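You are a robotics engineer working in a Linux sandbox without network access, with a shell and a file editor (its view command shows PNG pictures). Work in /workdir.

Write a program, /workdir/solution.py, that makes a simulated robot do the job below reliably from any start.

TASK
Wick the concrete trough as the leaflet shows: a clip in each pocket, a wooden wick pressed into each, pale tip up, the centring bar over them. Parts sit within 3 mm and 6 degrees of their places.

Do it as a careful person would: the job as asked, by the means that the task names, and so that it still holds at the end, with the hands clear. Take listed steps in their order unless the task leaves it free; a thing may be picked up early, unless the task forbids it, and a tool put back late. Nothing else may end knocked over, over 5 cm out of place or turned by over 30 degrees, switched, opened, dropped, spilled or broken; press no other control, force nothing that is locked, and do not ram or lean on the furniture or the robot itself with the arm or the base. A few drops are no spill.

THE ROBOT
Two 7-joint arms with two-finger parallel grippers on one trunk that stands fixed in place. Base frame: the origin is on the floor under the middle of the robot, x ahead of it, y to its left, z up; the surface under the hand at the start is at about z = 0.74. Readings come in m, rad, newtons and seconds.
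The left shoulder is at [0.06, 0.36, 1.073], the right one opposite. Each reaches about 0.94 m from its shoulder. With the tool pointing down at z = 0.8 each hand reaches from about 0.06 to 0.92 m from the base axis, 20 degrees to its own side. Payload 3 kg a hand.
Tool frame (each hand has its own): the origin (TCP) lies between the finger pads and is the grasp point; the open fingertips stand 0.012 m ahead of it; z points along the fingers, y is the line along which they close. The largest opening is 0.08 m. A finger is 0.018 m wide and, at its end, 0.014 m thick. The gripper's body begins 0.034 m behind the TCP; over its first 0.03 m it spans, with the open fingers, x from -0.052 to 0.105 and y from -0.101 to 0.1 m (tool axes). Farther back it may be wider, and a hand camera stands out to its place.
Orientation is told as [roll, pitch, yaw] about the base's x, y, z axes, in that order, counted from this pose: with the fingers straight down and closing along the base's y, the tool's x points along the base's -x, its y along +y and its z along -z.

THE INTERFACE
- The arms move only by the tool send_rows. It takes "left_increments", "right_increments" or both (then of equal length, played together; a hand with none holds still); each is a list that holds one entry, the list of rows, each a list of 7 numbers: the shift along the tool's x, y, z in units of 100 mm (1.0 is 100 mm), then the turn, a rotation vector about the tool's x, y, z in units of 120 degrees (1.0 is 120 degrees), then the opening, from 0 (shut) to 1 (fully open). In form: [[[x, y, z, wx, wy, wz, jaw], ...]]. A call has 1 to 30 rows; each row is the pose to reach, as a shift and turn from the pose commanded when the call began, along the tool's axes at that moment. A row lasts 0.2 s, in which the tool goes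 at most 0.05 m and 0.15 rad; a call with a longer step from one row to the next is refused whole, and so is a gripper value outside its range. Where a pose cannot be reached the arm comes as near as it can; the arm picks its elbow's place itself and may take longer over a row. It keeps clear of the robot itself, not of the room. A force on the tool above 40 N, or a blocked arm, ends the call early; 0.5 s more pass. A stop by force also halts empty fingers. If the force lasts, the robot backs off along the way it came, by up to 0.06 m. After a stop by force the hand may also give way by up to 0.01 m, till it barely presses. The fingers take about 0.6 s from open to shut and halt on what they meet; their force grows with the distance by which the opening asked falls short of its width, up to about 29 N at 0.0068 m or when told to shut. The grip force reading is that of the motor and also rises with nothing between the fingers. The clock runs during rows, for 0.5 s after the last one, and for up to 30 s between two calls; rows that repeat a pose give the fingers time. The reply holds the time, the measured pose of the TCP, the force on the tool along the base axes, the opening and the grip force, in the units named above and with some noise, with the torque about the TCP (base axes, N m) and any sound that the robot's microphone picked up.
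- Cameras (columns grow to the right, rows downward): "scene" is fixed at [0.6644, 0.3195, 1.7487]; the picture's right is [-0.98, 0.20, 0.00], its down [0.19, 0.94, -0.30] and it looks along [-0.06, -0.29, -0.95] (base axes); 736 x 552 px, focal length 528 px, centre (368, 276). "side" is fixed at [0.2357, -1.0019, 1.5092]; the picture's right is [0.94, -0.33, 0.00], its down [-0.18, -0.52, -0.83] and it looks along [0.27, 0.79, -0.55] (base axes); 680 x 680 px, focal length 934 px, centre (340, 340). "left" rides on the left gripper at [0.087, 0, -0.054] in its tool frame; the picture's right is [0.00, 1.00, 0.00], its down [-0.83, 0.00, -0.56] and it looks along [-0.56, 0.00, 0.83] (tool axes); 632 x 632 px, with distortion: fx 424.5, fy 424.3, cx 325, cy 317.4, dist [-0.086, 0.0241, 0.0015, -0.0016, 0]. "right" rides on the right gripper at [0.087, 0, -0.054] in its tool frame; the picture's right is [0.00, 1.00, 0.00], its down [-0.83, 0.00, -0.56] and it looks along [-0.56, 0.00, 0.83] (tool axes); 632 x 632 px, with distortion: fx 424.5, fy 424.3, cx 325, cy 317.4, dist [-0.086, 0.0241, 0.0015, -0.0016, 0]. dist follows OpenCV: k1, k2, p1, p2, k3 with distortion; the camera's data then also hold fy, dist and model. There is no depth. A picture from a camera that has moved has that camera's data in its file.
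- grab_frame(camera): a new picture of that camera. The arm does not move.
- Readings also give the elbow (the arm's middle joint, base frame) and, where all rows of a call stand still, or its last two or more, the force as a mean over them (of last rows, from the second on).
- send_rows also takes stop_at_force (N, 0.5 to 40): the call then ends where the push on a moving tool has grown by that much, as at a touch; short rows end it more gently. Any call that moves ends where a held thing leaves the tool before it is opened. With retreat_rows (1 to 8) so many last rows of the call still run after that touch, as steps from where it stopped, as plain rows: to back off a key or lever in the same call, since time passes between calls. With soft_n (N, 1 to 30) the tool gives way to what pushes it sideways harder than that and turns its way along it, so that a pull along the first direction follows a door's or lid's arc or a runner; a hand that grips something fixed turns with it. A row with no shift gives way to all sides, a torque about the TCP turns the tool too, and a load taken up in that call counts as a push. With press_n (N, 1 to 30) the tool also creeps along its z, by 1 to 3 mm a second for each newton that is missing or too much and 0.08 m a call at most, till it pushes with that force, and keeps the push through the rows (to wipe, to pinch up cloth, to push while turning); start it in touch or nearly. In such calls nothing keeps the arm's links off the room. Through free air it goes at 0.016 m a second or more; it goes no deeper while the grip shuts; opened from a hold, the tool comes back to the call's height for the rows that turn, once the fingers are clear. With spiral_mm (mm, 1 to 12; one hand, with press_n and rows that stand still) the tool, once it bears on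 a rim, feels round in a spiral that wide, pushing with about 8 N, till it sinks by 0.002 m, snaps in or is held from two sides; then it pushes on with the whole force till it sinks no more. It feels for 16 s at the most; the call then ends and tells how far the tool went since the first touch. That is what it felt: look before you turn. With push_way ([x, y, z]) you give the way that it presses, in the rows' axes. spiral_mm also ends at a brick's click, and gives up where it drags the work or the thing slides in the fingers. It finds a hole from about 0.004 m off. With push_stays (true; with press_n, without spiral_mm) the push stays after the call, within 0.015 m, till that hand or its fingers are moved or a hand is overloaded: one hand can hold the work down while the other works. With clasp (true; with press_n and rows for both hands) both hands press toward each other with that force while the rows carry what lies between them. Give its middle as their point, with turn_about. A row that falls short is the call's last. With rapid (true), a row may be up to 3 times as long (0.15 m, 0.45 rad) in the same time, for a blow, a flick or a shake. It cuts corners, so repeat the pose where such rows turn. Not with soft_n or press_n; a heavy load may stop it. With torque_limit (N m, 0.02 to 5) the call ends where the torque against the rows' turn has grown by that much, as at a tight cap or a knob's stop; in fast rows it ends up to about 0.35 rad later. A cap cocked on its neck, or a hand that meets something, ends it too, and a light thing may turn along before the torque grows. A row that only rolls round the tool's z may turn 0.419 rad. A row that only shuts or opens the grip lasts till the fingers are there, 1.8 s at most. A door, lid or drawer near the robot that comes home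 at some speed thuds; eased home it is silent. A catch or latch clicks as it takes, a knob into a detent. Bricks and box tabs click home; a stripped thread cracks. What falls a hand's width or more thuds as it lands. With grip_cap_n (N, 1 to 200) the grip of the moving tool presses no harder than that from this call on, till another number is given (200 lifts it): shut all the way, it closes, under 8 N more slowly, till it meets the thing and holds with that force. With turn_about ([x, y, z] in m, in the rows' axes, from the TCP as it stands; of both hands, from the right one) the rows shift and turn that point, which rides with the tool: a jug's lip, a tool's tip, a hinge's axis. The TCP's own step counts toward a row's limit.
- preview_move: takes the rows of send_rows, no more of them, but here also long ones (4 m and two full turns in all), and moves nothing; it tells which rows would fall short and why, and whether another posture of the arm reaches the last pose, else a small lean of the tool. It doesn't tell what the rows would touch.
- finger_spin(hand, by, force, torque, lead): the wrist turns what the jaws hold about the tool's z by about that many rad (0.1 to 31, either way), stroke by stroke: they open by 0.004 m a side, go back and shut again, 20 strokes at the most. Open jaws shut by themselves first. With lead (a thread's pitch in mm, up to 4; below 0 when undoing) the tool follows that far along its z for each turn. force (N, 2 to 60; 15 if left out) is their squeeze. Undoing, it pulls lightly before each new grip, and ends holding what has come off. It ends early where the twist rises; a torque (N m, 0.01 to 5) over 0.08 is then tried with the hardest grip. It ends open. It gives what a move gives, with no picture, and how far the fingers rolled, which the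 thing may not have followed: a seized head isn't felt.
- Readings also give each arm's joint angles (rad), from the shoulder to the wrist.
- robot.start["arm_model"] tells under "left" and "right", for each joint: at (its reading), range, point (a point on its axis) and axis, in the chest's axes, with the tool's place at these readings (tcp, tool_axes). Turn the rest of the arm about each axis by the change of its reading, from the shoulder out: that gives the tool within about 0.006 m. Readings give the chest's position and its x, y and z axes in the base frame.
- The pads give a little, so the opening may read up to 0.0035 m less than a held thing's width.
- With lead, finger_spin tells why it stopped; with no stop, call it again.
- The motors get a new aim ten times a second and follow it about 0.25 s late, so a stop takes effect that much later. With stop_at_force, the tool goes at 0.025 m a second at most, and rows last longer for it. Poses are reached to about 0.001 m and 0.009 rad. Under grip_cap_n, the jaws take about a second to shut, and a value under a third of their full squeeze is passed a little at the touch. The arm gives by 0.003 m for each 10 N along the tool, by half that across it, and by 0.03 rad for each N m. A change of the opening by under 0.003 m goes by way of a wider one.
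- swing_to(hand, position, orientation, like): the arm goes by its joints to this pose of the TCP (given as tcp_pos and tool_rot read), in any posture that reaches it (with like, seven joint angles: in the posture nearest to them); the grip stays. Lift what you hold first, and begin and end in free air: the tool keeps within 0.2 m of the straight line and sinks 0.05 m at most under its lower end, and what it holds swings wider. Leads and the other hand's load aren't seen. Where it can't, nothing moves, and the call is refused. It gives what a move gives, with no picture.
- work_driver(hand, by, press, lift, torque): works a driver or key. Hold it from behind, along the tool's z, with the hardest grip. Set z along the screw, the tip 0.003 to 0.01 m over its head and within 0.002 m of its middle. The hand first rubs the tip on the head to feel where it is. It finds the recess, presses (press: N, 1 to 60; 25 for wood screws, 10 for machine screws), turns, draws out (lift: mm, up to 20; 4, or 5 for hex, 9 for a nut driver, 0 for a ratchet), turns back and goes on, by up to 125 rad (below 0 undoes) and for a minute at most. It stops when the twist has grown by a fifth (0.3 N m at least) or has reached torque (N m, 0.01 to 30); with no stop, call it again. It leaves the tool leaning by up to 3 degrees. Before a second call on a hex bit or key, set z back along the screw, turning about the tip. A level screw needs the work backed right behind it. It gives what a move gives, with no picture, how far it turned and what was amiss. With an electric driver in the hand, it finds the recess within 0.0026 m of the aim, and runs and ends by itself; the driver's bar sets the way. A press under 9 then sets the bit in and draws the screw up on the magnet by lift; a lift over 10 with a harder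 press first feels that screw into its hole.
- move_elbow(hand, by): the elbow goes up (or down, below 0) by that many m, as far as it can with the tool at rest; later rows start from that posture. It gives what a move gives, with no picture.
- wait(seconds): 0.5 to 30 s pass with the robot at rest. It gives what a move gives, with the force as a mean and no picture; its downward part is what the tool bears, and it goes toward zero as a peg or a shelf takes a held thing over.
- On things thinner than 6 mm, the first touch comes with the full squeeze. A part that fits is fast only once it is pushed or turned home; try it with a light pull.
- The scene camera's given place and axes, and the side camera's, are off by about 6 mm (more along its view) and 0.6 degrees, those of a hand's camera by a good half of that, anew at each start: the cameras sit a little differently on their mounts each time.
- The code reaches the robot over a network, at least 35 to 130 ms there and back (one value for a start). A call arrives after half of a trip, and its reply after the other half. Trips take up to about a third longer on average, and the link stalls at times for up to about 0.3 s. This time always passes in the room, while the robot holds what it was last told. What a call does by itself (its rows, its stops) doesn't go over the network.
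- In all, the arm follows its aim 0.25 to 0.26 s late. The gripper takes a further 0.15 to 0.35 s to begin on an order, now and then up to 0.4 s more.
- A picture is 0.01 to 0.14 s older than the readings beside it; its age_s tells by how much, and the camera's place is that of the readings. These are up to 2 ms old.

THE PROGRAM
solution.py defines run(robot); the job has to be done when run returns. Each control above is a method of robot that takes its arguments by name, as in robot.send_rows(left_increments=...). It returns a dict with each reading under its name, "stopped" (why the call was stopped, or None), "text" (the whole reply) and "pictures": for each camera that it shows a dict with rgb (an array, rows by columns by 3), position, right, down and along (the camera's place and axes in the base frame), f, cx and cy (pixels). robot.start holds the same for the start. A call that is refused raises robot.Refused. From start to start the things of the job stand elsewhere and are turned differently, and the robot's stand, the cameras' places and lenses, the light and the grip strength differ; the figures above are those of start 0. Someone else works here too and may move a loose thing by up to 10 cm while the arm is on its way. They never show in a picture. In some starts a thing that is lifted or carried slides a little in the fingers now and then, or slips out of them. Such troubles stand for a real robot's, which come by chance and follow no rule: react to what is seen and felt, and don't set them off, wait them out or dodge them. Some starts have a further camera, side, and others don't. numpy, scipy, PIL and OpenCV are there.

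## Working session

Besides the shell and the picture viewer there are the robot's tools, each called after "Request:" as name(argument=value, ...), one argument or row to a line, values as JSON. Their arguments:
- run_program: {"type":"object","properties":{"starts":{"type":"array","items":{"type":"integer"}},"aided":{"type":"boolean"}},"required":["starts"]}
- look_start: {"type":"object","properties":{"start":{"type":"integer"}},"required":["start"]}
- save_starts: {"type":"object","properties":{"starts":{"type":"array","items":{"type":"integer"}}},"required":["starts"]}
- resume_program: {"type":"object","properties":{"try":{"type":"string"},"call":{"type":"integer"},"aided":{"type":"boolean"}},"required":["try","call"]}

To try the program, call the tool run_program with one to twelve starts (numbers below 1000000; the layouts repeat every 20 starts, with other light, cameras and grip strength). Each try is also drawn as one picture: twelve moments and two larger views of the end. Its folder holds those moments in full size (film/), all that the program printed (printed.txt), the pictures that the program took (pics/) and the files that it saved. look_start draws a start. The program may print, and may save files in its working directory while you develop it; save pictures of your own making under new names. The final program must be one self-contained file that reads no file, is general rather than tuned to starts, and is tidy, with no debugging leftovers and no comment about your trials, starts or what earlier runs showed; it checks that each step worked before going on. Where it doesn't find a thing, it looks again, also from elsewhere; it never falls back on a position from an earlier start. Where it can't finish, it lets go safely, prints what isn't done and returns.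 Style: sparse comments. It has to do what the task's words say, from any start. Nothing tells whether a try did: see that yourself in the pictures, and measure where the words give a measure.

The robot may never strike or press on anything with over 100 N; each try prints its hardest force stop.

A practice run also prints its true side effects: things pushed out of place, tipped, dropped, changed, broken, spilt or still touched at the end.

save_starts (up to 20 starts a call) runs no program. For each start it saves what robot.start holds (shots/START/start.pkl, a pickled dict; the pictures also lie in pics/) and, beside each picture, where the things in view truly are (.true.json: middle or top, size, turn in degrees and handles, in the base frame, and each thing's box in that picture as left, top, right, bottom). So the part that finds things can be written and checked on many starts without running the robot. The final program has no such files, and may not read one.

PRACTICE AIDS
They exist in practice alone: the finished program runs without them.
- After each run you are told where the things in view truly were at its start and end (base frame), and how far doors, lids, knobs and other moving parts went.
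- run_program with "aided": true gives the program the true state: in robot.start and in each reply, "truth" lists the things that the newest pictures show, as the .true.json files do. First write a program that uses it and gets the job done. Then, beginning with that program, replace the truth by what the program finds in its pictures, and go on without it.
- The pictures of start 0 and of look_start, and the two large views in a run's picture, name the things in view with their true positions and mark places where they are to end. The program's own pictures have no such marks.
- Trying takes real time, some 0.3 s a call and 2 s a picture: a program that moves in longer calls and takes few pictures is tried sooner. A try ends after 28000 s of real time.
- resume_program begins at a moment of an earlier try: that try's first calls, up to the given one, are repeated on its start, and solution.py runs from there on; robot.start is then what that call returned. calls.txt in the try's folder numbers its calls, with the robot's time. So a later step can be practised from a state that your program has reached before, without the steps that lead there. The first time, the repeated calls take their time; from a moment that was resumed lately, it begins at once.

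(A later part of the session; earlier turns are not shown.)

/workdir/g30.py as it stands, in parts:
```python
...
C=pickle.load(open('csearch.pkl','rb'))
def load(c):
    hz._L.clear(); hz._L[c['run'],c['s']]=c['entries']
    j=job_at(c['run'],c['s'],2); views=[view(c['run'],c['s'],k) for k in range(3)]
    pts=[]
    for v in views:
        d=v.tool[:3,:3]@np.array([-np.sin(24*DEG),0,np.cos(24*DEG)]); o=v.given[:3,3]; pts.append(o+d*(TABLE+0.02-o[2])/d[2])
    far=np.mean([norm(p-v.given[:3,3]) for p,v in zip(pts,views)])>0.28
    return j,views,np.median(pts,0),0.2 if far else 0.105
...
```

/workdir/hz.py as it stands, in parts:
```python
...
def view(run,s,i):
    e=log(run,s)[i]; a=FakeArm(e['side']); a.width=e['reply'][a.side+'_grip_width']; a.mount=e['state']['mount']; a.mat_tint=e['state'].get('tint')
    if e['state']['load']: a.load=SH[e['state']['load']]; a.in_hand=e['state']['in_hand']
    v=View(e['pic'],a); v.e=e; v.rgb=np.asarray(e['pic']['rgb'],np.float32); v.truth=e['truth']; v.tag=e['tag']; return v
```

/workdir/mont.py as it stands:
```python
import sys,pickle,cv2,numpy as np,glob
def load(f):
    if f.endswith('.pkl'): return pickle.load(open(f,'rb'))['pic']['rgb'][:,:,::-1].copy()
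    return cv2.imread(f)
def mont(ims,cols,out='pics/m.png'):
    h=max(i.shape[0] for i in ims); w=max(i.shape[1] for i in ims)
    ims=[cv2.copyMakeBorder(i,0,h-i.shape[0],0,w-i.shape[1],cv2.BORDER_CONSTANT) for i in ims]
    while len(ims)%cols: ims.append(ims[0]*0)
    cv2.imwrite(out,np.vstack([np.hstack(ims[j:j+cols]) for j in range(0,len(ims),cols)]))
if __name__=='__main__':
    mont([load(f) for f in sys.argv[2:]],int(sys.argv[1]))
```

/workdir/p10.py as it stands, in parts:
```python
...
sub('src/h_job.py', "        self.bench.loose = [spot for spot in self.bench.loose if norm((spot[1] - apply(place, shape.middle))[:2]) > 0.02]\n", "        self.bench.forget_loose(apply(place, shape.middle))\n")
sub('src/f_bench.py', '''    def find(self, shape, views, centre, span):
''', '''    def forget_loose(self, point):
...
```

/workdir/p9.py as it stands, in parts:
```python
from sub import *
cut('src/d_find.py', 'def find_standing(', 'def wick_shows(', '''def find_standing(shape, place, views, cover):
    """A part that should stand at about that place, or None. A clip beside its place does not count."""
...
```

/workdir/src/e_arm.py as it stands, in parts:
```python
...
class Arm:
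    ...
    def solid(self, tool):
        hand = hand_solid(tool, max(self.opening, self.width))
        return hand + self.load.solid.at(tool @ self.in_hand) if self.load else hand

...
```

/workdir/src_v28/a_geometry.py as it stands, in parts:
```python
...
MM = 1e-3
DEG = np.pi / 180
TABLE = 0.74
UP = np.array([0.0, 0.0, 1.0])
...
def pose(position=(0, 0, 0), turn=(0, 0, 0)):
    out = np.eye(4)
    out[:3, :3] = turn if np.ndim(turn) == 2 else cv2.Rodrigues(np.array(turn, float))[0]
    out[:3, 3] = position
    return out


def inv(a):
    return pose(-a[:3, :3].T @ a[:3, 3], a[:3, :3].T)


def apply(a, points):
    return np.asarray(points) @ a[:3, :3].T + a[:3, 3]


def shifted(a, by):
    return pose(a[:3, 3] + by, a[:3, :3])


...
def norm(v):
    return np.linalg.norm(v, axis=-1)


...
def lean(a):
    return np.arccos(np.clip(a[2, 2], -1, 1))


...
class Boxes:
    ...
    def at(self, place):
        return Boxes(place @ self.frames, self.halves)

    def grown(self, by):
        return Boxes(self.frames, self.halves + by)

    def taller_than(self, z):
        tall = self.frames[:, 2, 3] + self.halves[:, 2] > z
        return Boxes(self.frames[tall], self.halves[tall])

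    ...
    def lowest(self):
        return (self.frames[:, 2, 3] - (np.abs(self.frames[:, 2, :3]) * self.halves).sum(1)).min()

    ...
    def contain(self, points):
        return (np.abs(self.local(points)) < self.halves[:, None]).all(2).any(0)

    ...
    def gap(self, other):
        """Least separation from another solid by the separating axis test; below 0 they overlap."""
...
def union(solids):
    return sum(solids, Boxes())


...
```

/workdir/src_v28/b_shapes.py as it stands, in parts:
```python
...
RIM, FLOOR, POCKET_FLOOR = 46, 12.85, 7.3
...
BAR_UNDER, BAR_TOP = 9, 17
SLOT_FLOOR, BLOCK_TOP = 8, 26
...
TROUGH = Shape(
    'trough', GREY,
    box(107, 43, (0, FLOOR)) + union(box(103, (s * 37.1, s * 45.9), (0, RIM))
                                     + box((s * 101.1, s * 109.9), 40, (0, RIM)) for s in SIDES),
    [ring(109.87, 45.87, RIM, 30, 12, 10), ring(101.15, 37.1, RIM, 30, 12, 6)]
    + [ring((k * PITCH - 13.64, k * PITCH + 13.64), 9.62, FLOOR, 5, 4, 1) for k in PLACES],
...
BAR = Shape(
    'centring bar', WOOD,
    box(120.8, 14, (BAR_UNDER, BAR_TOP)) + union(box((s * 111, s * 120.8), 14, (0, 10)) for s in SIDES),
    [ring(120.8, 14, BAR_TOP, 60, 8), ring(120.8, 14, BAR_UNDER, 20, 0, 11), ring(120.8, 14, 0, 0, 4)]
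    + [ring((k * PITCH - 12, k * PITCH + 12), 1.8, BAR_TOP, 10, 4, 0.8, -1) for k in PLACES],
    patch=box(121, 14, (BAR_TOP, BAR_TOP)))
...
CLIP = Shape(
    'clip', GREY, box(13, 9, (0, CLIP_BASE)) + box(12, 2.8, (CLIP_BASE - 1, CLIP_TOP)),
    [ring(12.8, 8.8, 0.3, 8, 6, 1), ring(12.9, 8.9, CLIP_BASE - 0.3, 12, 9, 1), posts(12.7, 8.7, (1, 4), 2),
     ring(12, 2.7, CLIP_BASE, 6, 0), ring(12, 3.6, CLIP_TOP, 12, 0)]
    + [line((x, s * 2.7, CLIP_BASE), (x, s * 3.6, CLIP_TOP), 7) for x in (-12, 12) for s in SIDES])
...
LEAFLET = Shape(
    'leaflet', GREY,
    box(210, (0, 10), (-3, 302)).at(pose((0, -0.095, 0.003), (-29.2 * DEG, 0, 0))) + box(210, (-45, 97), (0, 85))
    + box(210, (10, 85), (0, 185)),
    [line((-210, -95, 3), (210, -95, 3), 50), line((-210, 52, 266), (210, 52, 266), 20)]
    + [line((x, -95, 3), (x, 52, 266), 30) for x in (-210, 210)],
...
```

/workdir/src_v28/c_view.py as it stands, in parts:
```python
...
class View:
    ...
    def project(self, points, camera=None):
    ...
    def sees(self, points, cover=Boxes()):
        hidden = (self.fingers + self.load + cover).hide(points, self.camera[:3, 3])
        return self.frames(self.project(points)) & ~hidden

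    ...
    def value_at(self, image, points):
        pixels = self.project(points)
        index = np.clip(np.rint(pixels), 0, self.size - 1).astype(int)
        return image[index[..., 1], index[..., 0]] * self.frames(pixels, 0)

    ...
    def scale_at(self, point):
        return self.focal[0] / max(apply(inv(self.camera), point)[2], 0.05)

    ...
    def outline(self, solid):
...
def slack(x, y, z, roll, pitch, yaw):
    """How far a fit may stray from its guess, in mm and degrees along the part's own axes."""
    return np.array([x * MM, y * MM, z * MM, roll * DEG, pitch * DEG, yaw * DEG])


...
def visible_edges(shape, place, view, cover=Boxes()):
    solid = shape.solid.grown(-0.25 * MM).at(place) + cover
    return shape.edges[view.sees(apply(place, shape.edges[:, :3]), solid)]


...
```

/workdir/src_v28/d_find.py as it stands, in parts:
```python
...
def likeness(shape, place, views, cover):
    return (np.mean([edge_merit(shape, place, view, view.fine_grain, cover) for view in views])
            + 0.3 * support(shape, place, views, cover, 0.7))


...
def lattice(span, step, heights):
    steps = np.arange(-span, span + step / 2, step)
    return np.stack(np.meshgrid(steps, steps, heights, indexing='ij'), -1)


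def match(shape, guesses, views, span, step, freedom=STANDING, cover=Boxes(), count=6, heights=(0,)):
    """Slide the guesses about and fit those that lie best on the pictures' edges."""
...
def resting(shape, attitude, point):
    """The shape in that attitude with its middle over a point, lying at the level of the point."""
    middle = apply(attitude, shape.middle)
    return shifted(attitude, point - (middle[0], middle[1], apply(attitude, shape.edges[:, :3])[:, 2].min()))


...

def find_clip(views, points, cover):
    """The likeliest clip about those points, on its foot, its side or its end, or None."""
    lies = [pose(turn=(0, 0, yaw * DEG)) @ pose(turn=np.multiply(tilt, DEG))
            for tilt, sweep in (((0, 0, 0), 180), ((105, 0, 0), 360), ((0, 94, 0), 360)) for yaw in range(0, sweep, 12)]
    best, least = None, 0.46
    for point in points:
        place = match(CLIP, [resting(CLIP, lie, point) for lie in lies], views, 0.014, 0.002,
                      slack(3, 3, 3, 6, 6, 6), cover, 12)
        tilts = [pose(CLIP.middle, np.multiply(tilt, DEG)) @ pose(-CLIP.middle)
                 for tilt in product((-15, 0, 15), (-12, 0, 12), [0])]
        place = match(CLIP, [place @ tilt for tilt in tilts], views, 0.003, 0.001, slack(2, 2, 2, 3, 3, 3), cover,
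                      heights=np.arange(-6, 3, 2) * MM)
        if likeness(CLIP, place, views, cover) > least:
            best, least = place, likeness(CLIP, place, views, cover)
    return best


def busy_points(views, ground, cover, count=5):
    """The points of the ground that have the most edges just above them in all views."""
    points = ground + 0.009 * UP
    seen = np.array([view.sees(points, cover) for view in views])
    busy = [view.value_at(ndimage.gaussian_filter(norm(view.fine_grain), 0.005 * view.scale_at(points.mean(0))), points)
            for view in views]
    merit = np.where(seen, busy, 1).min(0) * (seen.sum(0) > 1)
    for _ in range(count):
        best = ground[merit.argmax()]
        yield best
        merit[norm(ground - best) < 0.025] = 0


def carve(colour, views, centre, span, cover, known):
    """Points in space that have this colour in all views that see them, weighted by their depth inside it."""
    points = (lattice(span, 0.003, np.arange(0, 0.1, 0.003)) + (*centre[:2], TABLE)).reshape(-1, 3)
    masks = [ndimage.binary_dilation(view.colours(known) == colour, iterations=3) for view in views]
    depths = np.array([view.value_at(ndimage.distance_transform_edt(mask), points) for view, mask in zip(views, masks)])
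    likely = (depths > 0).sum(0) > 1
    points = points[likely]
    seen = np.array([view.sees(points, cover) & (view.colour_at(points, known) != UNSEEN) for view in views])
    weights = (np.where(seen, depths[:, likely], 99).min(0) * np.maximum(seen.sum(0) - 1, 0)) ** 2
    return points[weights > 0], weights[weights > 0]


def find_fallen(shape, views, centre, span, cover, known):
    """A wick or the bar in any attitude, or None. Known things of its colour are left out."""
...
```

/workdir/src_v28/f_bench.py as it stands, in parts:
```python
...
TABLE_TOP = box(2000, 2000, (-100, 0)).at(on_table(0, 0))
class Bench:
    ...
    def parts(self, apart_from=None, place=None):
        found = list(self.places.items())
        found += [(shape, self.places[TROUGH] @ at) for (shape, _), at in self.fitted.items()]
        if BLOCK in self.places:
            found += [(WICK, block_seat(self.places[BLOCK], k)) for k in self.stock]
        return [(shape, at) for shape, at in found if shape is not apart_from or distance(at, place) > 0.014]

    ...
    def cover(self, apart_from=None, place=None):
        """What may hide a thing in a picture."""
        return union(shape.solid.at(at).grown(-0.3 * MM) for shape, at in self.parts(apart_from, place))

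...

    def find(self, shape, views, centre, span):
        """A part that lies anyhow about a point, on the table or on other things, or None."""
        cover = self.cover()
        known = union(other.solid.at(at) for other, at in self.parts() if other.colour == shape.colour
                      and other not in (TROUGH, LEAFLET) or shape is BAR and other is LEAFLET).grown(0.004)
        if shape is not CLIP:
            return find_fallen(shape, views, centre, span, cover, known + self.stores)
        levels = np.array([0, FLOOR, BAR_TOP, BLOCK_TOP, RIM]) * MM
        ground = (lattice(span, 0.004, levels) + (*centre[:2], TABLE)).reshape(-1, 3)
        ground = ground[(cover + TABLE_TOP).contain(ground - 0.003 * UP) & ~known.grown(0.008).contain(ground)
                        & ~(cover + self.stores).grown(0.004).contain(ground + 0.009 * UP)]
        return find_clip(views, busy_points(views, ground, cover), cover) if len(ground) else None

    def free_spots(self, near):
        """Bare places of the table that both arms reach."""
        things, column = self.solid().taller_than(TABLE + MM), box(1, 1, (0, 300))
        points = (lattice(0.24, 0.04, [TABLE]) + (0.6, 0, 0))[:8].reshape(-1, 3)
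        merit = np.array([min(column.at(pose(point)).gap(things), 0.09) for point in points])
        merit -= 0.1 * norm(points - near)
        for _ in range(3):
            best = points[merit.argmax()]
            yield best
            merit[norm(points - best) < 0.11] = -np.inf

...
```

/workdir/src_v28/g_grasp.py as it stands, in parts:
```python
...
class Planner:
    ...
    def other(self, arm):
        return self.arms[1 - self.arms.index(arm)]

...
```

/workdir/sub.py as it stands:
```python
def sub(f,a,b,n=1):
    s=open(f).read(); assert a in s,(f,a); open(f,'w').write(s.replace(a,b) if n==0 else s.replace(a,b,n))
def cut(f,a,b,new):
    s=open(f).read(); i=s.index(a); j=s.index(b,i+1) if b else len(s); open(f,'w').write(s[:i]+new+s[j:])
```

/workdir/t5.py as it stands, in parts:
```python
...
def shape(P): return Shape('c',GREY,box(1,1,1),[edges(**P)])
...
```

```bash
cd /workdir && cat > g32.py <<'EOF'
from g30 import *
K=sorted(pickle.load(open('cand0.pkl','rb'))+pickle.load(open('cand1.pkl','rb')),key=lambda d:(d['n'],d['k']))
for n,c in enumerate(C):
    ks=[d for d in K if d['n']==n]
    if not ks: continue
    j,views,centre,span=load(c); b=j.bench; cover=b.cover(); walls=cover.taller_than(TABLE+0.014)
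    for d in ks:
        m=apply(d['place'],CLIP.middle); d['span']=span
        d['err']=min([norm(m-q)/MM+abs(lean(d['place'])/DEG-t)/10 for q,t in c['clips'].items()],default=999)
        d['gap']=CLIP.solid.at(d['place']).gap(walls)/MM; d['loc']=apply(inv(b.places[TROUGH]),m)/MM
        d['each']=[likeness(CLIP,d['place'],[v],cover) for v in views]
        d['there']=any(np.abs(np.array(k)-centre)[:2].max()<span for k in c['clips'])
pickle.dump(K,open('cand.pkl','wb'))
EOF
python g32.py; cat > g33.py <<'EOF'
import pickle, numpy as np
np.set_printoptions(precision=2, suppress=True, linewidth=200)
K=pickle.load(open('cand.pkl','rb'))
f=lambda d:print(d['n'],d['k'],d['span'],d['loc'].round(),'like %.2f sup %.2f busy %.2f gap %.1f err %.1f'%(d['like'],d['sup'],d['busy'],d['gap'],d['err']),np.array(d['each']))
print('false'); [f(d) for d in sorted([d for d in K if d['err']>20],key=lambda d:-d['like'])[:16]]
print('true, weak or missed')
cnt=0
for n in sorted({d['n'] for d in K if d['there']}):
    ks=[d for d in K if d['n']==n]; cnt+=1
    best=max(ks,key=lambda d:d['like']-(d['gap']<-3))
    if best['err']>4 or best['like']<0.5 or best['k']>3: f(best)
print(cnt, sorted(round(d['gap'],1) for d in K if d['err']<4)[:8])
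EOF
python g33.py
```

```text
false
84 7 0.105 [-39. -38.  11.] like 0.60 sup 1.00 busy 0.05 gap -7.3 err 109.1 [0.27 0.69 0.31]
84 5 0.105 [ -1. -39.  12.] like 0.59 sup 1.00 busy 0.05 gap -5.6 err 111.8 [0.28 0.67 0.31]
60 3 0.105 [320. 142.   4.] like 0.56 sup 0.89 busy 0.17 gap -4.4 err 154.7 [0.45 0.46 0.43]
57 4 0.105 [245. 167.   7.] like 0.55 sup 0.80 busy 0.16 gap -8.0 err 110.2 [0.46 0.44 0.41]
95 2 0.105 [207. 248.  13.] like 0.54 sup 0.64 busy 0.17 gap -11.8 err 162.2 [0.51 0.55 0.55]
60 4 0.105 [262. 162.   5.] like 0.54 sup 0.71 busy 0.17 gap -6.9 err 127.3 [0.38 0.41 0.42]
82 2 0.105 [-186.   61.    5.] like 0.54 sup 0.74 busy 0.20 gap -9.3 err 151.9 [0.65 0.37 0.29]
82 7 0.105 [-186.   61.    5.] like 0.54 sup 0.74 busy 0.13 gap -9.3 err 151.9 [0.65 0.37 0.29]
60 7 0.105 [234. 171.   7.] like 0.53 sup 0.60 busy 0.16 gap -9.0 err 122.7 [0.5  0.44 0.4 ]
81 2 0.105 [-186.   61.    5.] like 0.53 sup 0.77 busy 0.20 gap -9.4 err 147.8 [0.65 0.33 0.31]
55 3 0.105 [-288.  -25.    3.] like 0.51 sup 0.83 busy 0.23 gap -9.2 err 117.8 [0.18 0.61 0.4 ]
60 6 0.105 [290. 152.   7.] like 0.51 sup 0.61 busy 0.16 gap -8.4 err 138.3 [0.42 0.43 0.42]
138 3 0.105 [  -5. -224.    5.] like 0.51 sup 0.73 busy 0.18 gap -6.0 err 130.8 [0.61 0.53 0.31]
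61 7 0.105 [-156.   95.    4.] like 0.51 sup 0.63 busy 0.14 gap -11.5 err 142.5 [0.42 0.64 0.36]
92 2 0.105 [207. 249.   6.] like 0.50 sup 0.69 busy 0.18 gap -6.7 err 162.8 [0.43 0.59 0.48]
138 7 0.105 [  -7. -221.    9.] like 0.50 sup 0.62 busy 0.05 gap -8.1 err 120.2 [0.53 0.51 0.33]
true, weak or missed
0 4 0.105 [19.  6. 20.] like 0.60 sup 0.75 busy 0.21 gap 16.0 err 1.7 [0.53 0.61 0.6 ]
1 4 0.105 [18.  4. 21.] like 0.62 sup 0.76 busy 0.21 gap 17.5 err 1.9 [0.56 0.65 0.61]
2 7 0.105 [20.  4. 20.] like 0.64 sup 0.78 busy 0.14 gap 14.3 err 1.3 [0.6  0.58 0.74]
5 4 0.105 [15.  2. 21.] like 0.67 sup 0.76 busy 0.21 gap 16.3 err 1.6 [0.58 0.67 0.76]
12 6 0.105 [-68.  21.  21.] like 0.31 sup 0.41 busy 0.17 gap 3.4 err 22.0 [0.3  0.14 0.35]
14 1 0.2 [-64. -29.  21.] like 0.32 sup 0.57 busy 0.33 gap -0.1 err 28.5 [0.42 0.22 0.24]
18 4 0.105 [29.  9. 25.] like 0.63 sup 0.70 busy 0.19 gap 11.3 err 1.0 [0.59 0.71 0.6 ]
22 7 0.105 [28.  1. 20.] like 0.68 sup 0.81 busy 0.17 gap 8.4 err 1.0 [0.68 0.66 0.64]
38 6 0.105 [152.  12.  10.] like 0.60 sup 0.65 busy 0.14 gap 25.2 err 3.1 [0.55 0.58 0.67]
42 1 0.105 [-56.   0.  15.] like 0.40 sup 0.49 busy 0.29 gap 21.1 err 6.7 [0.38 0.45 0.33]
54 6 0.105 [-67. 162.  12.] like 0.71 sup 0.77 busy 0.08 gap 102.6 err 1.0 [0.69 0.66 0.77]
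64 4 0.105 [  9. -15.  24.] like 0.61 sup 0.68 busy 0.20 gap 12.3 err 0.7 [0.66 0.53 0.62]
71 6 0.105 [-25. -38.  59.] like 0.59 sup 0.58 busy 0.21 gap 1.0 err 3.8 [0.52 0.65 0.56]
83 1 0.105 [ -8. -14.  26.] like 0.49 sup 0.67 busy 0.29 gap 16.7 err 1.9 [0.5  0.41 0.57]
87 0 0.105 [ -26. -139.   13.] like 0.49 sup 0.71 busy 0.25 gap 78.4 err 0.9 [0.41 0.51 0.43]
102 4 0.105 [-107.  264.   12.] like 0.68 sup 0.71 busy 0.02 gap 202.1 err 1.5 [0.7 0.7 0.6]
106 1 0.105 [62. -9. 19.] like 0.33 sup 0.48 busy 0.27 gap 12.7 err 2.8 [0.39 0.37 0.21]
107 3 0.105 [62. -8. 21.] like 0.38 sup 0.59 busy 0.22 gap 13.0 err 2.4 [0.34 0.43 0.3 ]
112 5 0.105 [64. -7. 20.] like 0.41 sup 0.54 busy 0.17 gap 14.4 err 2.2 [0.37 0.4  0.41]
114 2 0.105 [13. -6. 26.] like 0.47 sup 0.56 busy 0.20 gap 0.3 err 0.5 [0.52 0.39 0.49]
116 4 0.2 [ 73. 133.   9.] like 0.42 sup 0.69 busy 0.21 gap -2.1 err 152.9 [0.35 0.41 0.41]
126 4 0.105 [-16.  22.  25.] like 0.56 sup 0.73 busy 0.23 gap 5.0 err 2.3 [0.6  0.41 0.64]
134 5 0.105 [ 27. 161.  12.] like 0.72 sup 0.79 busy 0.03 gap 99.9 err 1.7 [0.77 0.65 0.71]
113 [np.float64(0.3), np.float64(0.8), np.float64(1.0), np.float64(1.3), np.float64(1.6), np.float64(1.8), np.float64(1.8), np.float64(2.4)]
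```

```bash
cd /workdir && python - <<'EOF'
import pickle, numpy as np
np.set_printoptions(precision=2, suppress=True, linewidth=200)
K=pickle.load(open('cand.pkl','rb'))
f=lambda d:print(d['n'],d['k'],d['span'],d['loc'].round(),'like %.2f sup %.2f busy %.2f gap %.1f err %.1f'%(d['like'],d['sup'],d['busy'],d['gap'],d['err']),np.array(d['each']))
[f(d) for d in sorted([d for d in K if d['err']>20 and d['gap']>-2],key=lambda d:-d['like'])[:18]]
EOF
python - <<'EOF'
from g30 import *
from mont import mont
K=pickle.load(open('cand.pkl','rb')); ims=[]
for n,k in ((106,1),(112,5),(42,1)):
    d=[d for d in K if d['n']==n and d['k']==k][0]; j,views,_,_=load(C[n]); print(C[n]['run'],C[n]['s'],C[n]['i'],C[n]['clips'],lean(d['place'])/DEG)
    for v in views:
        c=v.project(apply(d['place'],CLIP.middle)).astype(int); im=cv2.resize(np.uint8(v.rgb[c[1]-50:c[1]+50,c[0]-50:c[0]+50,::-1]),(300,300),interpolation=cv2.INTER_CUBIC)
        for p in (v.project(apply(d['place'],visible_edges(CLIP,d['place'],v,j.bench.cover())[:,:3]))-c+50.5)*3: cv2.circle(im,tuple(map(int,p)),1,(0,0,255),-1)
        ims.append(im)
mont(ims,3)
EOF
```

```text
1 6 0.105 [-62.  -1.  19.] like 0.46 sup 0.62 busy 0.17 gap 26.9 err 91.8 [0.58 0.27 0.54]
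38 4 0.105 [ 3.  1. 11.] like 0.44 sup 0.58 busy 0.17 gap 24.5 err 151.9 [0.38 0.44 0.44]
53 2 0.105 [ 1.  2. 16.] like 0.43 sup 0.60 busy 0.25 gap 20.8 err 105.1 [0.26 0.69 0.38]
2 6 0.105 [-62.  -1.  19.] like 0.43 sup 0.58 busy 0.16 gap 27.0 err 92.7 [0.47 0.26 0.49]
6 5 0.105 [-62.   0.  19.] like 0.42 sup 0.63 busy 0.20 gap 27.0 err 87.7 [0.47 0.18 0.6 ]
65 4 0.105 [ 164. -132.    3.] like 0.42 sup 0.42 busy 0.05 gap 81.5 err 23.2 [0.43 0.44 0.39]
1 5 0.105 [-62.   0.  19.] like 0.42 sup 0.55 busy 0.18 gap 27.0 err 91.5 [0.49 0.19 0.56]
4 5 0.105 [-62.  -1.  19.] like 0.42 sup 0.56 busy 0.19 gap 25.4 err 90.5 [0.5  0.19 0.56]
53 6 0.105 [1. 2. 6.] like 0.42 sup 0.68 busy 0.16 gap 24.1 err 104.2 [0.2  0.53 0.35]
110 6 0.105 [-426.  -29.    2.] like 0.42 sup 0.55 busy 0.07 gap 174.7 err 21.9 [0.25 0.48 0.48]
91 2 0.105 [60.  2. 11.] like 0.41 sup 0.54 busy 0.24 gap 23.5 err 178.5 [0.39 0.41 0.45]
2 5 0.105 [-62.  -1.  19.] like 0.41 sup 0.55 busy 0.17 gap 27.0 err 92.7 [0.45 0.23 0.49]
91 5 0.105 [60.  2. 11.] like 0.41 sup 0.53 busy 0.14 gap 23.4 err 178.5 [0.39 0.41 0.43]
25 2 0.105 [ 93. -24.  53.] like 0.41 sup 0.41 busy 0.13 gap -0.4 err 148.1 [0.42 0.44 0.36]
89 2 0.105 [2. 9. 8.] like 0.41 sup 0.58 busy 0.18 gap 16.9 err 220.9 [0.66 0.26 0.28]
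89 5 0.105 [2. 9. 8.] like 0.41 sup 0.58 busy 0.16 gap 16.9 err 220.9 [0.66 0.26 0.28]
55 6 0.105 [-62.   2.   9.] like 0.40 sup 0.54 busy 0.15 gap 23.9 err 114.5 [0.22 0.34 0.54]
55 4 0.105 [-62.   2.   9.] like 0.40 sup 0.54 busy 0.21 gap 23.9 err 114.5 [0.22 0.34 0.54]
029 41 25 {(0.612, 0.084, 0.76): 89, (0.641, 0.568, 0.751): 0, (0.565, 0.532, 0.751): 0} 85.63013897968112
029 41 61 {(0.613, 0.082, 0.76): 89} 89.68051397547832
022 27 31 {(0.432, 0.076, 0.76): 89, (0.659, 0.13, 0.751): 0} 80.43372091183545
```

View /workdir/pics/m.png

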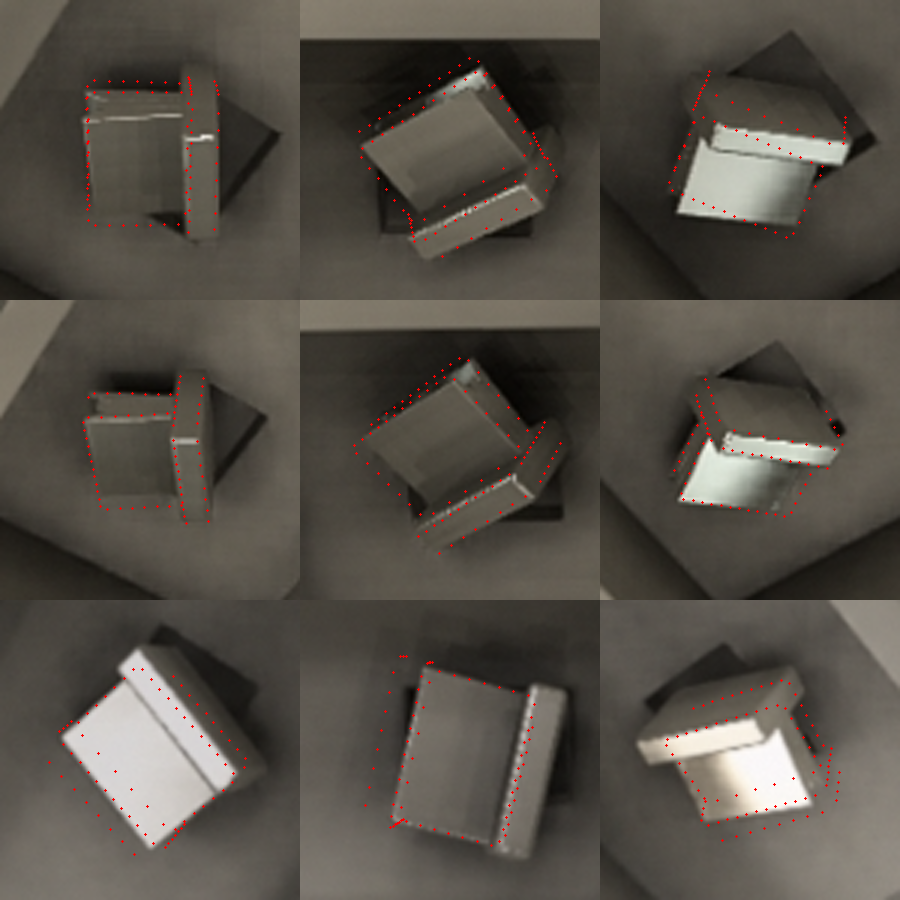

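```bash
cd /workdir && cat > g34.py <<'EOF'
from g30 import *
np.set_printoptions(precision=2, suppress=True, linewidth=200)
K=pickle.load(open('cand.pkl','rb')); cv2.setNumThreads(1); out=[]; part=int(sys.argv[1])
def refine(place,views,cover):
    for most in (20,8):
        middle=apply(place,CLIP.middle)
        tilted=[pose(middle,(x*DEG,y*DEG,0))@pose(-middle)@place for x,y in product(np.linspace(-most,most,5),repeat=2)]
        place=match(CLIP,tilted,views,0.003,0.001,slack(2,2,2,3,3,3),cover,heights=np.arange(-6,5,2)*MM)
        yield place
for n in sorted({d['n'] for d in K})[part::2]:
    ks=[d for d in K if d['n']==n and d['gap']>-3 and (d['like']>0.36 or d['err']<15)]
    if not ks: continue
    j,views,centre,span=load(C[n]); b=j.bench
    known = union(other.solid.at(at) for other, at in b.parts() if other is CLIP).grown(0.001); cover=b.cover()+known
    for d in ks:
        t=time.time(); d['new']=[]
        for p in refine(d['p0'],views,cover):
            m=apply(p,CLIP.middle)
            d['new'].append((likeness(CLIP,p,views,cover),min([norm(m-q)/MM+abs(lean(p)/DEG-t)/10 for q,t in C[n]['clips'].items()],default=999),
                CLIP.solid.at(shifted(p,0.007*UP)).gap(cover+TABLE_TOP)/MM))
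        d['t']=time.time()-t; d['p2']=p; out.append(d)
pickle.dump(out,open(f'cand{part}.pkl','wb'))
EOF
export OMP_NUM_THREADS=1 OPENBLAS_NUM_THREADS=1; (python g34.py 0 & python g34.py 1; wait); cat > g35.py <<'EOF'
import pickle, numpy as np
np.set_printoptions(precision=2, suppress=True, linewidth=200)
K=pickle.load(open('cand0.pkl','rb'))+pickle.load(open('cand1.pkl','rb'))
f=lambda d:print(d['n'],d['k'],d['span'],d['loc'].round(),'like %.2f err %.1f'%(d['like'],d['err']),np.ravel(d['new']))
print('false', np.mean([d['t'] for d in K])); [f(d) for d in sorted([d for d in K if d['new'][1][1]>20 and d['new'][1][2]>-3],key=lambda d:-d['new'][1][0])[:10]]
print('true, weak or missed'); R=[]
for n in sorted({d['n'] for d in K if d['there']}):
    ks=[d for d in K if d['n']==n]
    best=max(ks,key=lambda d:d['new'][1][0]-(d['new'][1][2]<-3)); old=max(ks,key=lambda d:d['like']); mid=max(ks,key=lambda d:d['new'][0][0])
    R.append((old['like'],old['err'],*mid['new'][0][:2],*best['new'][1][:2]))
    if best['new'][1][1]>4 or best['new'][1][0]<0.5 or old['like']<0.46: f(best)
R=np.array(R); print(R[R[:,1]<15].mean(0))
EOF
python g35.py
```

```text
false 1.1563736373278761
65 4 0.105 [ 164. -132.    3.] like 0.42 err 23.2 [ 0.48 27.03 -5.62  0.53 25.41 -2.46]
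64 3 0.105 [ 8. -7. 22.] like 0.39 err 18.0 [ 0.4  23.4  -0.21  0.51 24.23 -1.45]
1 6 0.105 [-62.  -1.  19.] like 0.46 err 91.8 [ 0.46 91.75  2.17  0.48 91.7   2.  ]
66 2 0.105 [61.  2. 12.] like 0.39 err 95.9 [ 0.42 95.16 -3.9   0.46 95.65 -2.82]
4 5 0.105 [-62.  -1.  19.] like 0.42 err 90.5 [ 0.42 90.52  1.46  0.43 89.68  1.34]
25 2 0.105 [ 93. -24.  53.] like 0.41 err 148.1 [  0.41 148.13   2.39   0.42 148.34   2.19]
1 5 0.105 [-62.   0.  19.] like 0.42 err 91.5 [ 0.41 91.25  0.31  0.42 91.5   1.7 ]
5 5 0.105 [-62.   2.  20.] like 0.38 err 87.5 [ 0.42 87.33  0.44  0.42 87.34  0.5 ]
53 2 0.105 [ 1.  2. 16.] like 0.43 err 105.1 [  0.38 104.21   1.81   0.42 105.     2.06]
6 5 0.105 [-62.   0.  19.] like 0.42 err 87.7 [ 0.41 87.97  1.08  0.41 87.94  1.03]
true, weak or missed
42 0 0.105 [-57.   7.  18.] like 0.33 err 9.1 [0.33 9.06 5.4  0.32 9.15 5.2 ]
87 1 0.105 [ -26. -139.   13.] like 0.49 err 0.9 [0.49 0.95 6.6  0.5  0.92 6.7 ]
106 1 0.105 [62. -9. 19.] like 0.33 err 2.8 [0.57 1.86 2.62 0.58 1.92 2.64]
107 3 0.105 [62. -8. 21.] like 0.38 err 2.4 [0.58 1.3  2.2  0.57 1.32 2.22]
112 0 0.105 [64. -7. 20.] like 0.41 err 2.2 [0.52 1.33 3.06 0.54 1.38 2.98]
114 2 0.105 [13. -6. 26.] like 0.47 err 0.5 [ 0.47  0.54 -1.43  0.47  0.51 -1.41]
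116 4 0.2 [ 73. 133.   9.] like 0.42 err 152.9 [  0.42 152.72  -5.31   0.46 152.98  -5.79]
[0.66 1.77 0.66 1.74 0.67 1.8 ]
```

```bash
cd /workdir && python - <<'EOF'
from sub import *
f='src/d_find.py'
cut(f,'def find_clip(','def carve(','''def find_clip(views, points, cover):
    """The likeliest clip about those points, on its foot, its side, its end or with a corner in a pocket, or None."""
    ways = ((0, 0, 180), (105, 0, 360), (94, 90, 360), (90, -15, 360), (90, 15, 360))
    lies = [pose(turn=Rotation.from_euler('ZXZ', (yaw, tilt, twist), degrees=True).as_matrix())
            for tilt, twist, sweep in ways for yaw in range(0, sweep, 12)]
    walls = cover.taller_than(TABLE + (FLOOR + 1) * MM)
    best, least = None, 0.45
    for point in points:
        place = match(CLIP, [resting(CLIP, lie, point) for lie in lies], views, 0.014, 0.002,
                      slack(3, 3, 3, 6, 6, 6), cover, 16, (-0.004, 0))
        middle = apply(place, CLIP.middle)
        tilted = [pose(middle, (x * DEG, y * DEG, 0)) @ pose(-middle) @ place
                  for x, y in product(range(-20, 21, 10), repeat=2)]
        place = match(CLIP, tilted, views, 0.003, 0.001, slack(2, 2, 2, 3, 3, 3), cover, 6, np.arange(-4, 5, 2) * MM)
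        solid, merit = CLIP.solid.at(place), likeness(CLIP, place, views, cover)
        if merit > least and solid.gap(walls) > -3 * MM and solid.lowest() > point[2] - 9 * MM:
            best, least = place, merit
    return best


def busy_points(views, ground, cover, known, count=7):
    """The points of the ground that have the most crossing edges just above them in all views."""
    def bustle(view):
        grain, blur = view.fine_grain * ~view.outline(known)[..., None], 0.005 * view.scale_at(points.mean(0))
        return cv2.GaussianBlur(norm(grain), (0, 0), blur) - 0.7 * norm(cv2.GaussianBlur(grain, (0, 0), blur))

    points = ground + 0.009 * UP
    seen = np.array([view.sees(points, cover) for view in views])
    merit = np.where(seen, [view.value_at(bustle(view), points) for view in views], 1).min(0) * (seen.sum(0) > 1)
    for _ in range(count):
        best = ground[merit.argmax()]
        yield best
        merit[norm(ground - best) < 0.02] = 0


''')
f='src/f_bench.py'
cut(f,'    def find(self, shape','    def free_spots','''    def find(self, shape, views, centre, span):
        """A part that lies anyhow about a point, on the table or on other things, or None."""
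        cover = self.cover()
        known = union(other.solid.at(at) for other, at in self.parts() if other.colour == shape.colour
                      and other not in (TROUGH, LEAFLET) or shape is BAR and other is LEAFLET).grown(MM)
        if shape is not CLIP:
            return find_fallen(shape, views, centre, span, cover, known.grown(0.003) + self.stores)
        levels = np.array([0, FLOOR, BAR_TOP, BLOCK_TOP, RIM]) * MM
        ground = (lattice(span, 0.004, levels) + (*centre[:2], TABLE)).reshape(-1, 3)
        ground = ground[(cover + TABLE_TOP).contain(ground - 0.003 * UP) & ~known.grown(0.005).contain(ground)
                        & ~(cover + self.stores).grown(0.004).contain(ground + 0.009 * UP)]
        cover += known
        return find_clip(views, busy_points(views, ground, cover, known), cover) if len(ground) else None

''')
EOF
cat > g36.py <<'EOF'
from g30 import *
cv2.setNumThreads(1)
for n in eval(sys.argv[1]):
    c=C[n]; j,views,centre,span=load(c); b=j.bench; t=time.process_time()
    p=b.find(CLIP,views,centre,span); there=any(np.abs(np.array(k)-centre)[:2].max()<span for k in c['clips']); t=time.process_time()-t
    if p is None: print(n,'MISS' if there else 'none','%.0fs'%t,flush=True); continue
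    m=apply(p,CLIP.middle); err=min([norm(m-q)/MM+abs(lean(p)/DEG-t)/10 for q,t in c['clips'].items()],default=999)
    print(n,'ok' if err<4.5 else 'WRONG','%.0fs err %.1f like %.2f'%(t,err,likeness(CLIP,p,views,b.cover())),apply(inv(b.places[TROUGH]),m)/MM,flush=True)
EOF
export OMP_NUM_THREADS=1 OPENBLAS_NUM_THREADS=1; python g36.py "[42,114,116,106]" & python g36.py "[87,83,22,60]"; wait
```

```text
87 ok 17s err 1.0 like 0.49 [ -26.3 -139.2   12.7]
42 ok 17s err 0.3 like 0.66 [-59.6   0.4  20.2]
83 ok 16s err 2.1 like 0.51 [ -7.5 -13.7  25.8]
114 ok 16s err 0.4 like 0.46 [12.7 -6.  26.3]
22 ok 17s err 1.0 like 0.68 [27.7  0.8 19.9]
116 MISS 17s
106 ok 17s err 1.9 like 0.58 [60.9 -9.2 21. ]
60 ok 18s err 1.7 like 0.70 [197.4  64.9  11.1]
```

```bash
cd /workdir && python - <<'EOF'
from sub import *
f='src/d_find.py'
sub(f,'''        solid, merit = CLIP.solid.at(place), likeness(CLIP, place, views, cover)
        if merit > least and solid.gap(walls) > -3 * MM and solid.lowest() > point[2] - 9 * MM:
            best, least = place, merit
''','''        # An empty pocket looks somewhat like the foot of an upright clip.
        solid, merit = CLIP.solid.at(place), likeness(CLIP, place, views, cover) - 0.05 * (lean(place) < 30 * DEG)
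        if merit > least and solid.gap(walls) > -3 * MM and solid.lowest() > point[2] - 9 * MM:
            best, least = place, merit
        if least > 0.6:
            break
''')
f='src/f_bench.py'
sub(f,'''        return find_clip(views, busy_points(views, ground, cover, known), cover) if len(ground) else None
''','''        points = list(busy_points(views, ground, cover, known)) if len(ground) else []
        return find_clip(views, sorted(points, key=lambda point: point[2] < TABLE + MM), cover)
''')
EOF
cat > g36.py <<'EOF'
from g30 import *
import off
cv2.setNumThreads(1)
G=find_clip.__globals__; _m=G['match']; seen=[]
def m(shape,g,views,span,step,fr,cover,*a):
    p=_m(shape,g,views,span,step,fr,cover,*a)
    if span<0.004 and CLIP.solid.at(p).gap(cover.taller_than(TABLE+0.014))>-0.003: seen.append((p,likeness(CLIP,p,views,cover)))
    return p
G['match']=m
for n in eval(sys.argv[1]):
    c=C[n]; j,views,centre,span=load(c); b=j.bench; t=time.process_time(); seen.clear()
    p=b.find(CLIP,views,centre,span); there=any(np.abs(np.array(k)-centre)[:2].max()<span for k in c['clips']); t=time.process_time()-t
    E=lambda p:min([norm(apply(p,CLIP.middle)-q)/MM+abs(lean(p)/DEG-t)/10 for q,t in c['clips'].items()],default=999)
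    loc=lambda p:apply(inv(b.places[TROUGH])@p,CLIP.middle)/MM
    fl=max([(l,q) for q,l in seen if E(q)>30],key=lambda x:x[0],default=None)
    fl='| false %.2f tilt %.0f low %.0f %s'%(fl[0],lean(fl[1])/DEG,(CLIP.solid.at(fl[1]).lowest()-TABLE)/MM,loc(fl[1])) if fl else ''
    if p is None: print(n,'MISS' if there else 'none','%.0fs'%t,fl,flush=True); continue
    print(n,'ok' if E(p)<4.5 else 'WRONG','%.0fs err %.1f like %.2f tilt %.0f'%(t,E(p),likeness(CLIP,p,views,b.cover()),lean(p)/DEG),loc(p),fl,flush=True)
EOF
export OMP_NUM_THREADS=1 OPENBLAS_NUM_THREADS=1; python g36.py "range(0,139,2)" > o0.txt & python g36.py "range(1,139,2)" > o1.txt; wait
```

```text
Still running in the background as job /tmp/bash_jobs.1000/2c96028b5fbd (pid 15193).
```

```bash
cd /workdir && cat o0.txt o1.txt | awk '{print $2}' | sort | uniq -c; cat o0.txt o1.txt | grep 'MISS\|WRONG'; echo; cat o0.txt o1.txt | grep false | sed 's/\(^[0-9]* [a-zA-Z]*\).*| false\(.*\)/\2 \1/' | sort -rn | head -12
```

```text
      3 MISS
     24 none
    112 ok
12 MISS 15s | false 0.33 tilt 88 low 17 [-59.9  21.5  28.4]
14 MISS 15s 
116 MISS 17s | false 0.29 tilt 106 low -3 [64.8  1.5  7.5]

 0.49 tilt 110 low -4 [-64.8 -10.9   4.6] 101 none
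 0.48 tilt 94 low 1 [60.5  1.2 11.7] 96 ok
 0.47 tilt 69 low -5 [60.1 -0.4  7.6] 91 none
 0.46 tilt 134 low -5 [-1.8 -4.8  5.9] 53 ok
 0.45 tilt 117 low -1 [1.1 8.3 6.4] 89 none
 0.44 tilt 98 low 3 [-1.8 -1.9 10.8] 22 ok
 0.43 tilt 97 low 1 [-2.   1.9 10.8] 18 ok
 0.43 tilt 81 low -3 [60.8 -0.5  7.5] 126 ok
 0.43 tilt 107 low -1 [61.4  2.3 11.3] 38 ok
 0.43 tilt 103 low 3 [60.8  1.9 12. ] 66 ok
 0.42 tilt 96 low 2 [-2.  -0.9 10.4] 105 ok
 0.42 tilt 77 low -4 [61.4 -0.8  9.4] 132 ok
```

```bash
cd /workdir && sed -i 's/solid.lowest() > point\[2\] - 9 \* MM/solid.lowest() > point[2] - 8 * MM/' src/d_find.py && python - <<'EOF'
from g30 import *
for n in (12,14):
    c=C[n]; e=c['entries'][2]; print({k:(v[:3,3]/MM).round().tolist() for k,v in e['fitted'].items()}, c['clips'])
EOF
./b.sh "DROPS = {'clip': (0.5, 1.1)}; SEED = 11"; awk 'length>120' src/*.py
```

```text
{('clip', 1): [62.0, 0.0, 7.0], ('clip', 0): [0.0, 0.0, 7.0], ('wick', 0): [-0.0, 1.0, 13.0], ('wick', 1): [63.0, 1.0, 13.0]} {(0.649, 0.153, 0.758): 0}
{('clip', 1): [62.0, 0.0, 7.0], ('clip', 0): [0.0, 0.0, 7.0], ('wick', 0): [-0.0, 1.0, 13.0], ('wick', 1): [63.0, 1.0, 13.0]} {(0.649, 0.153, 0.758): 0}
```

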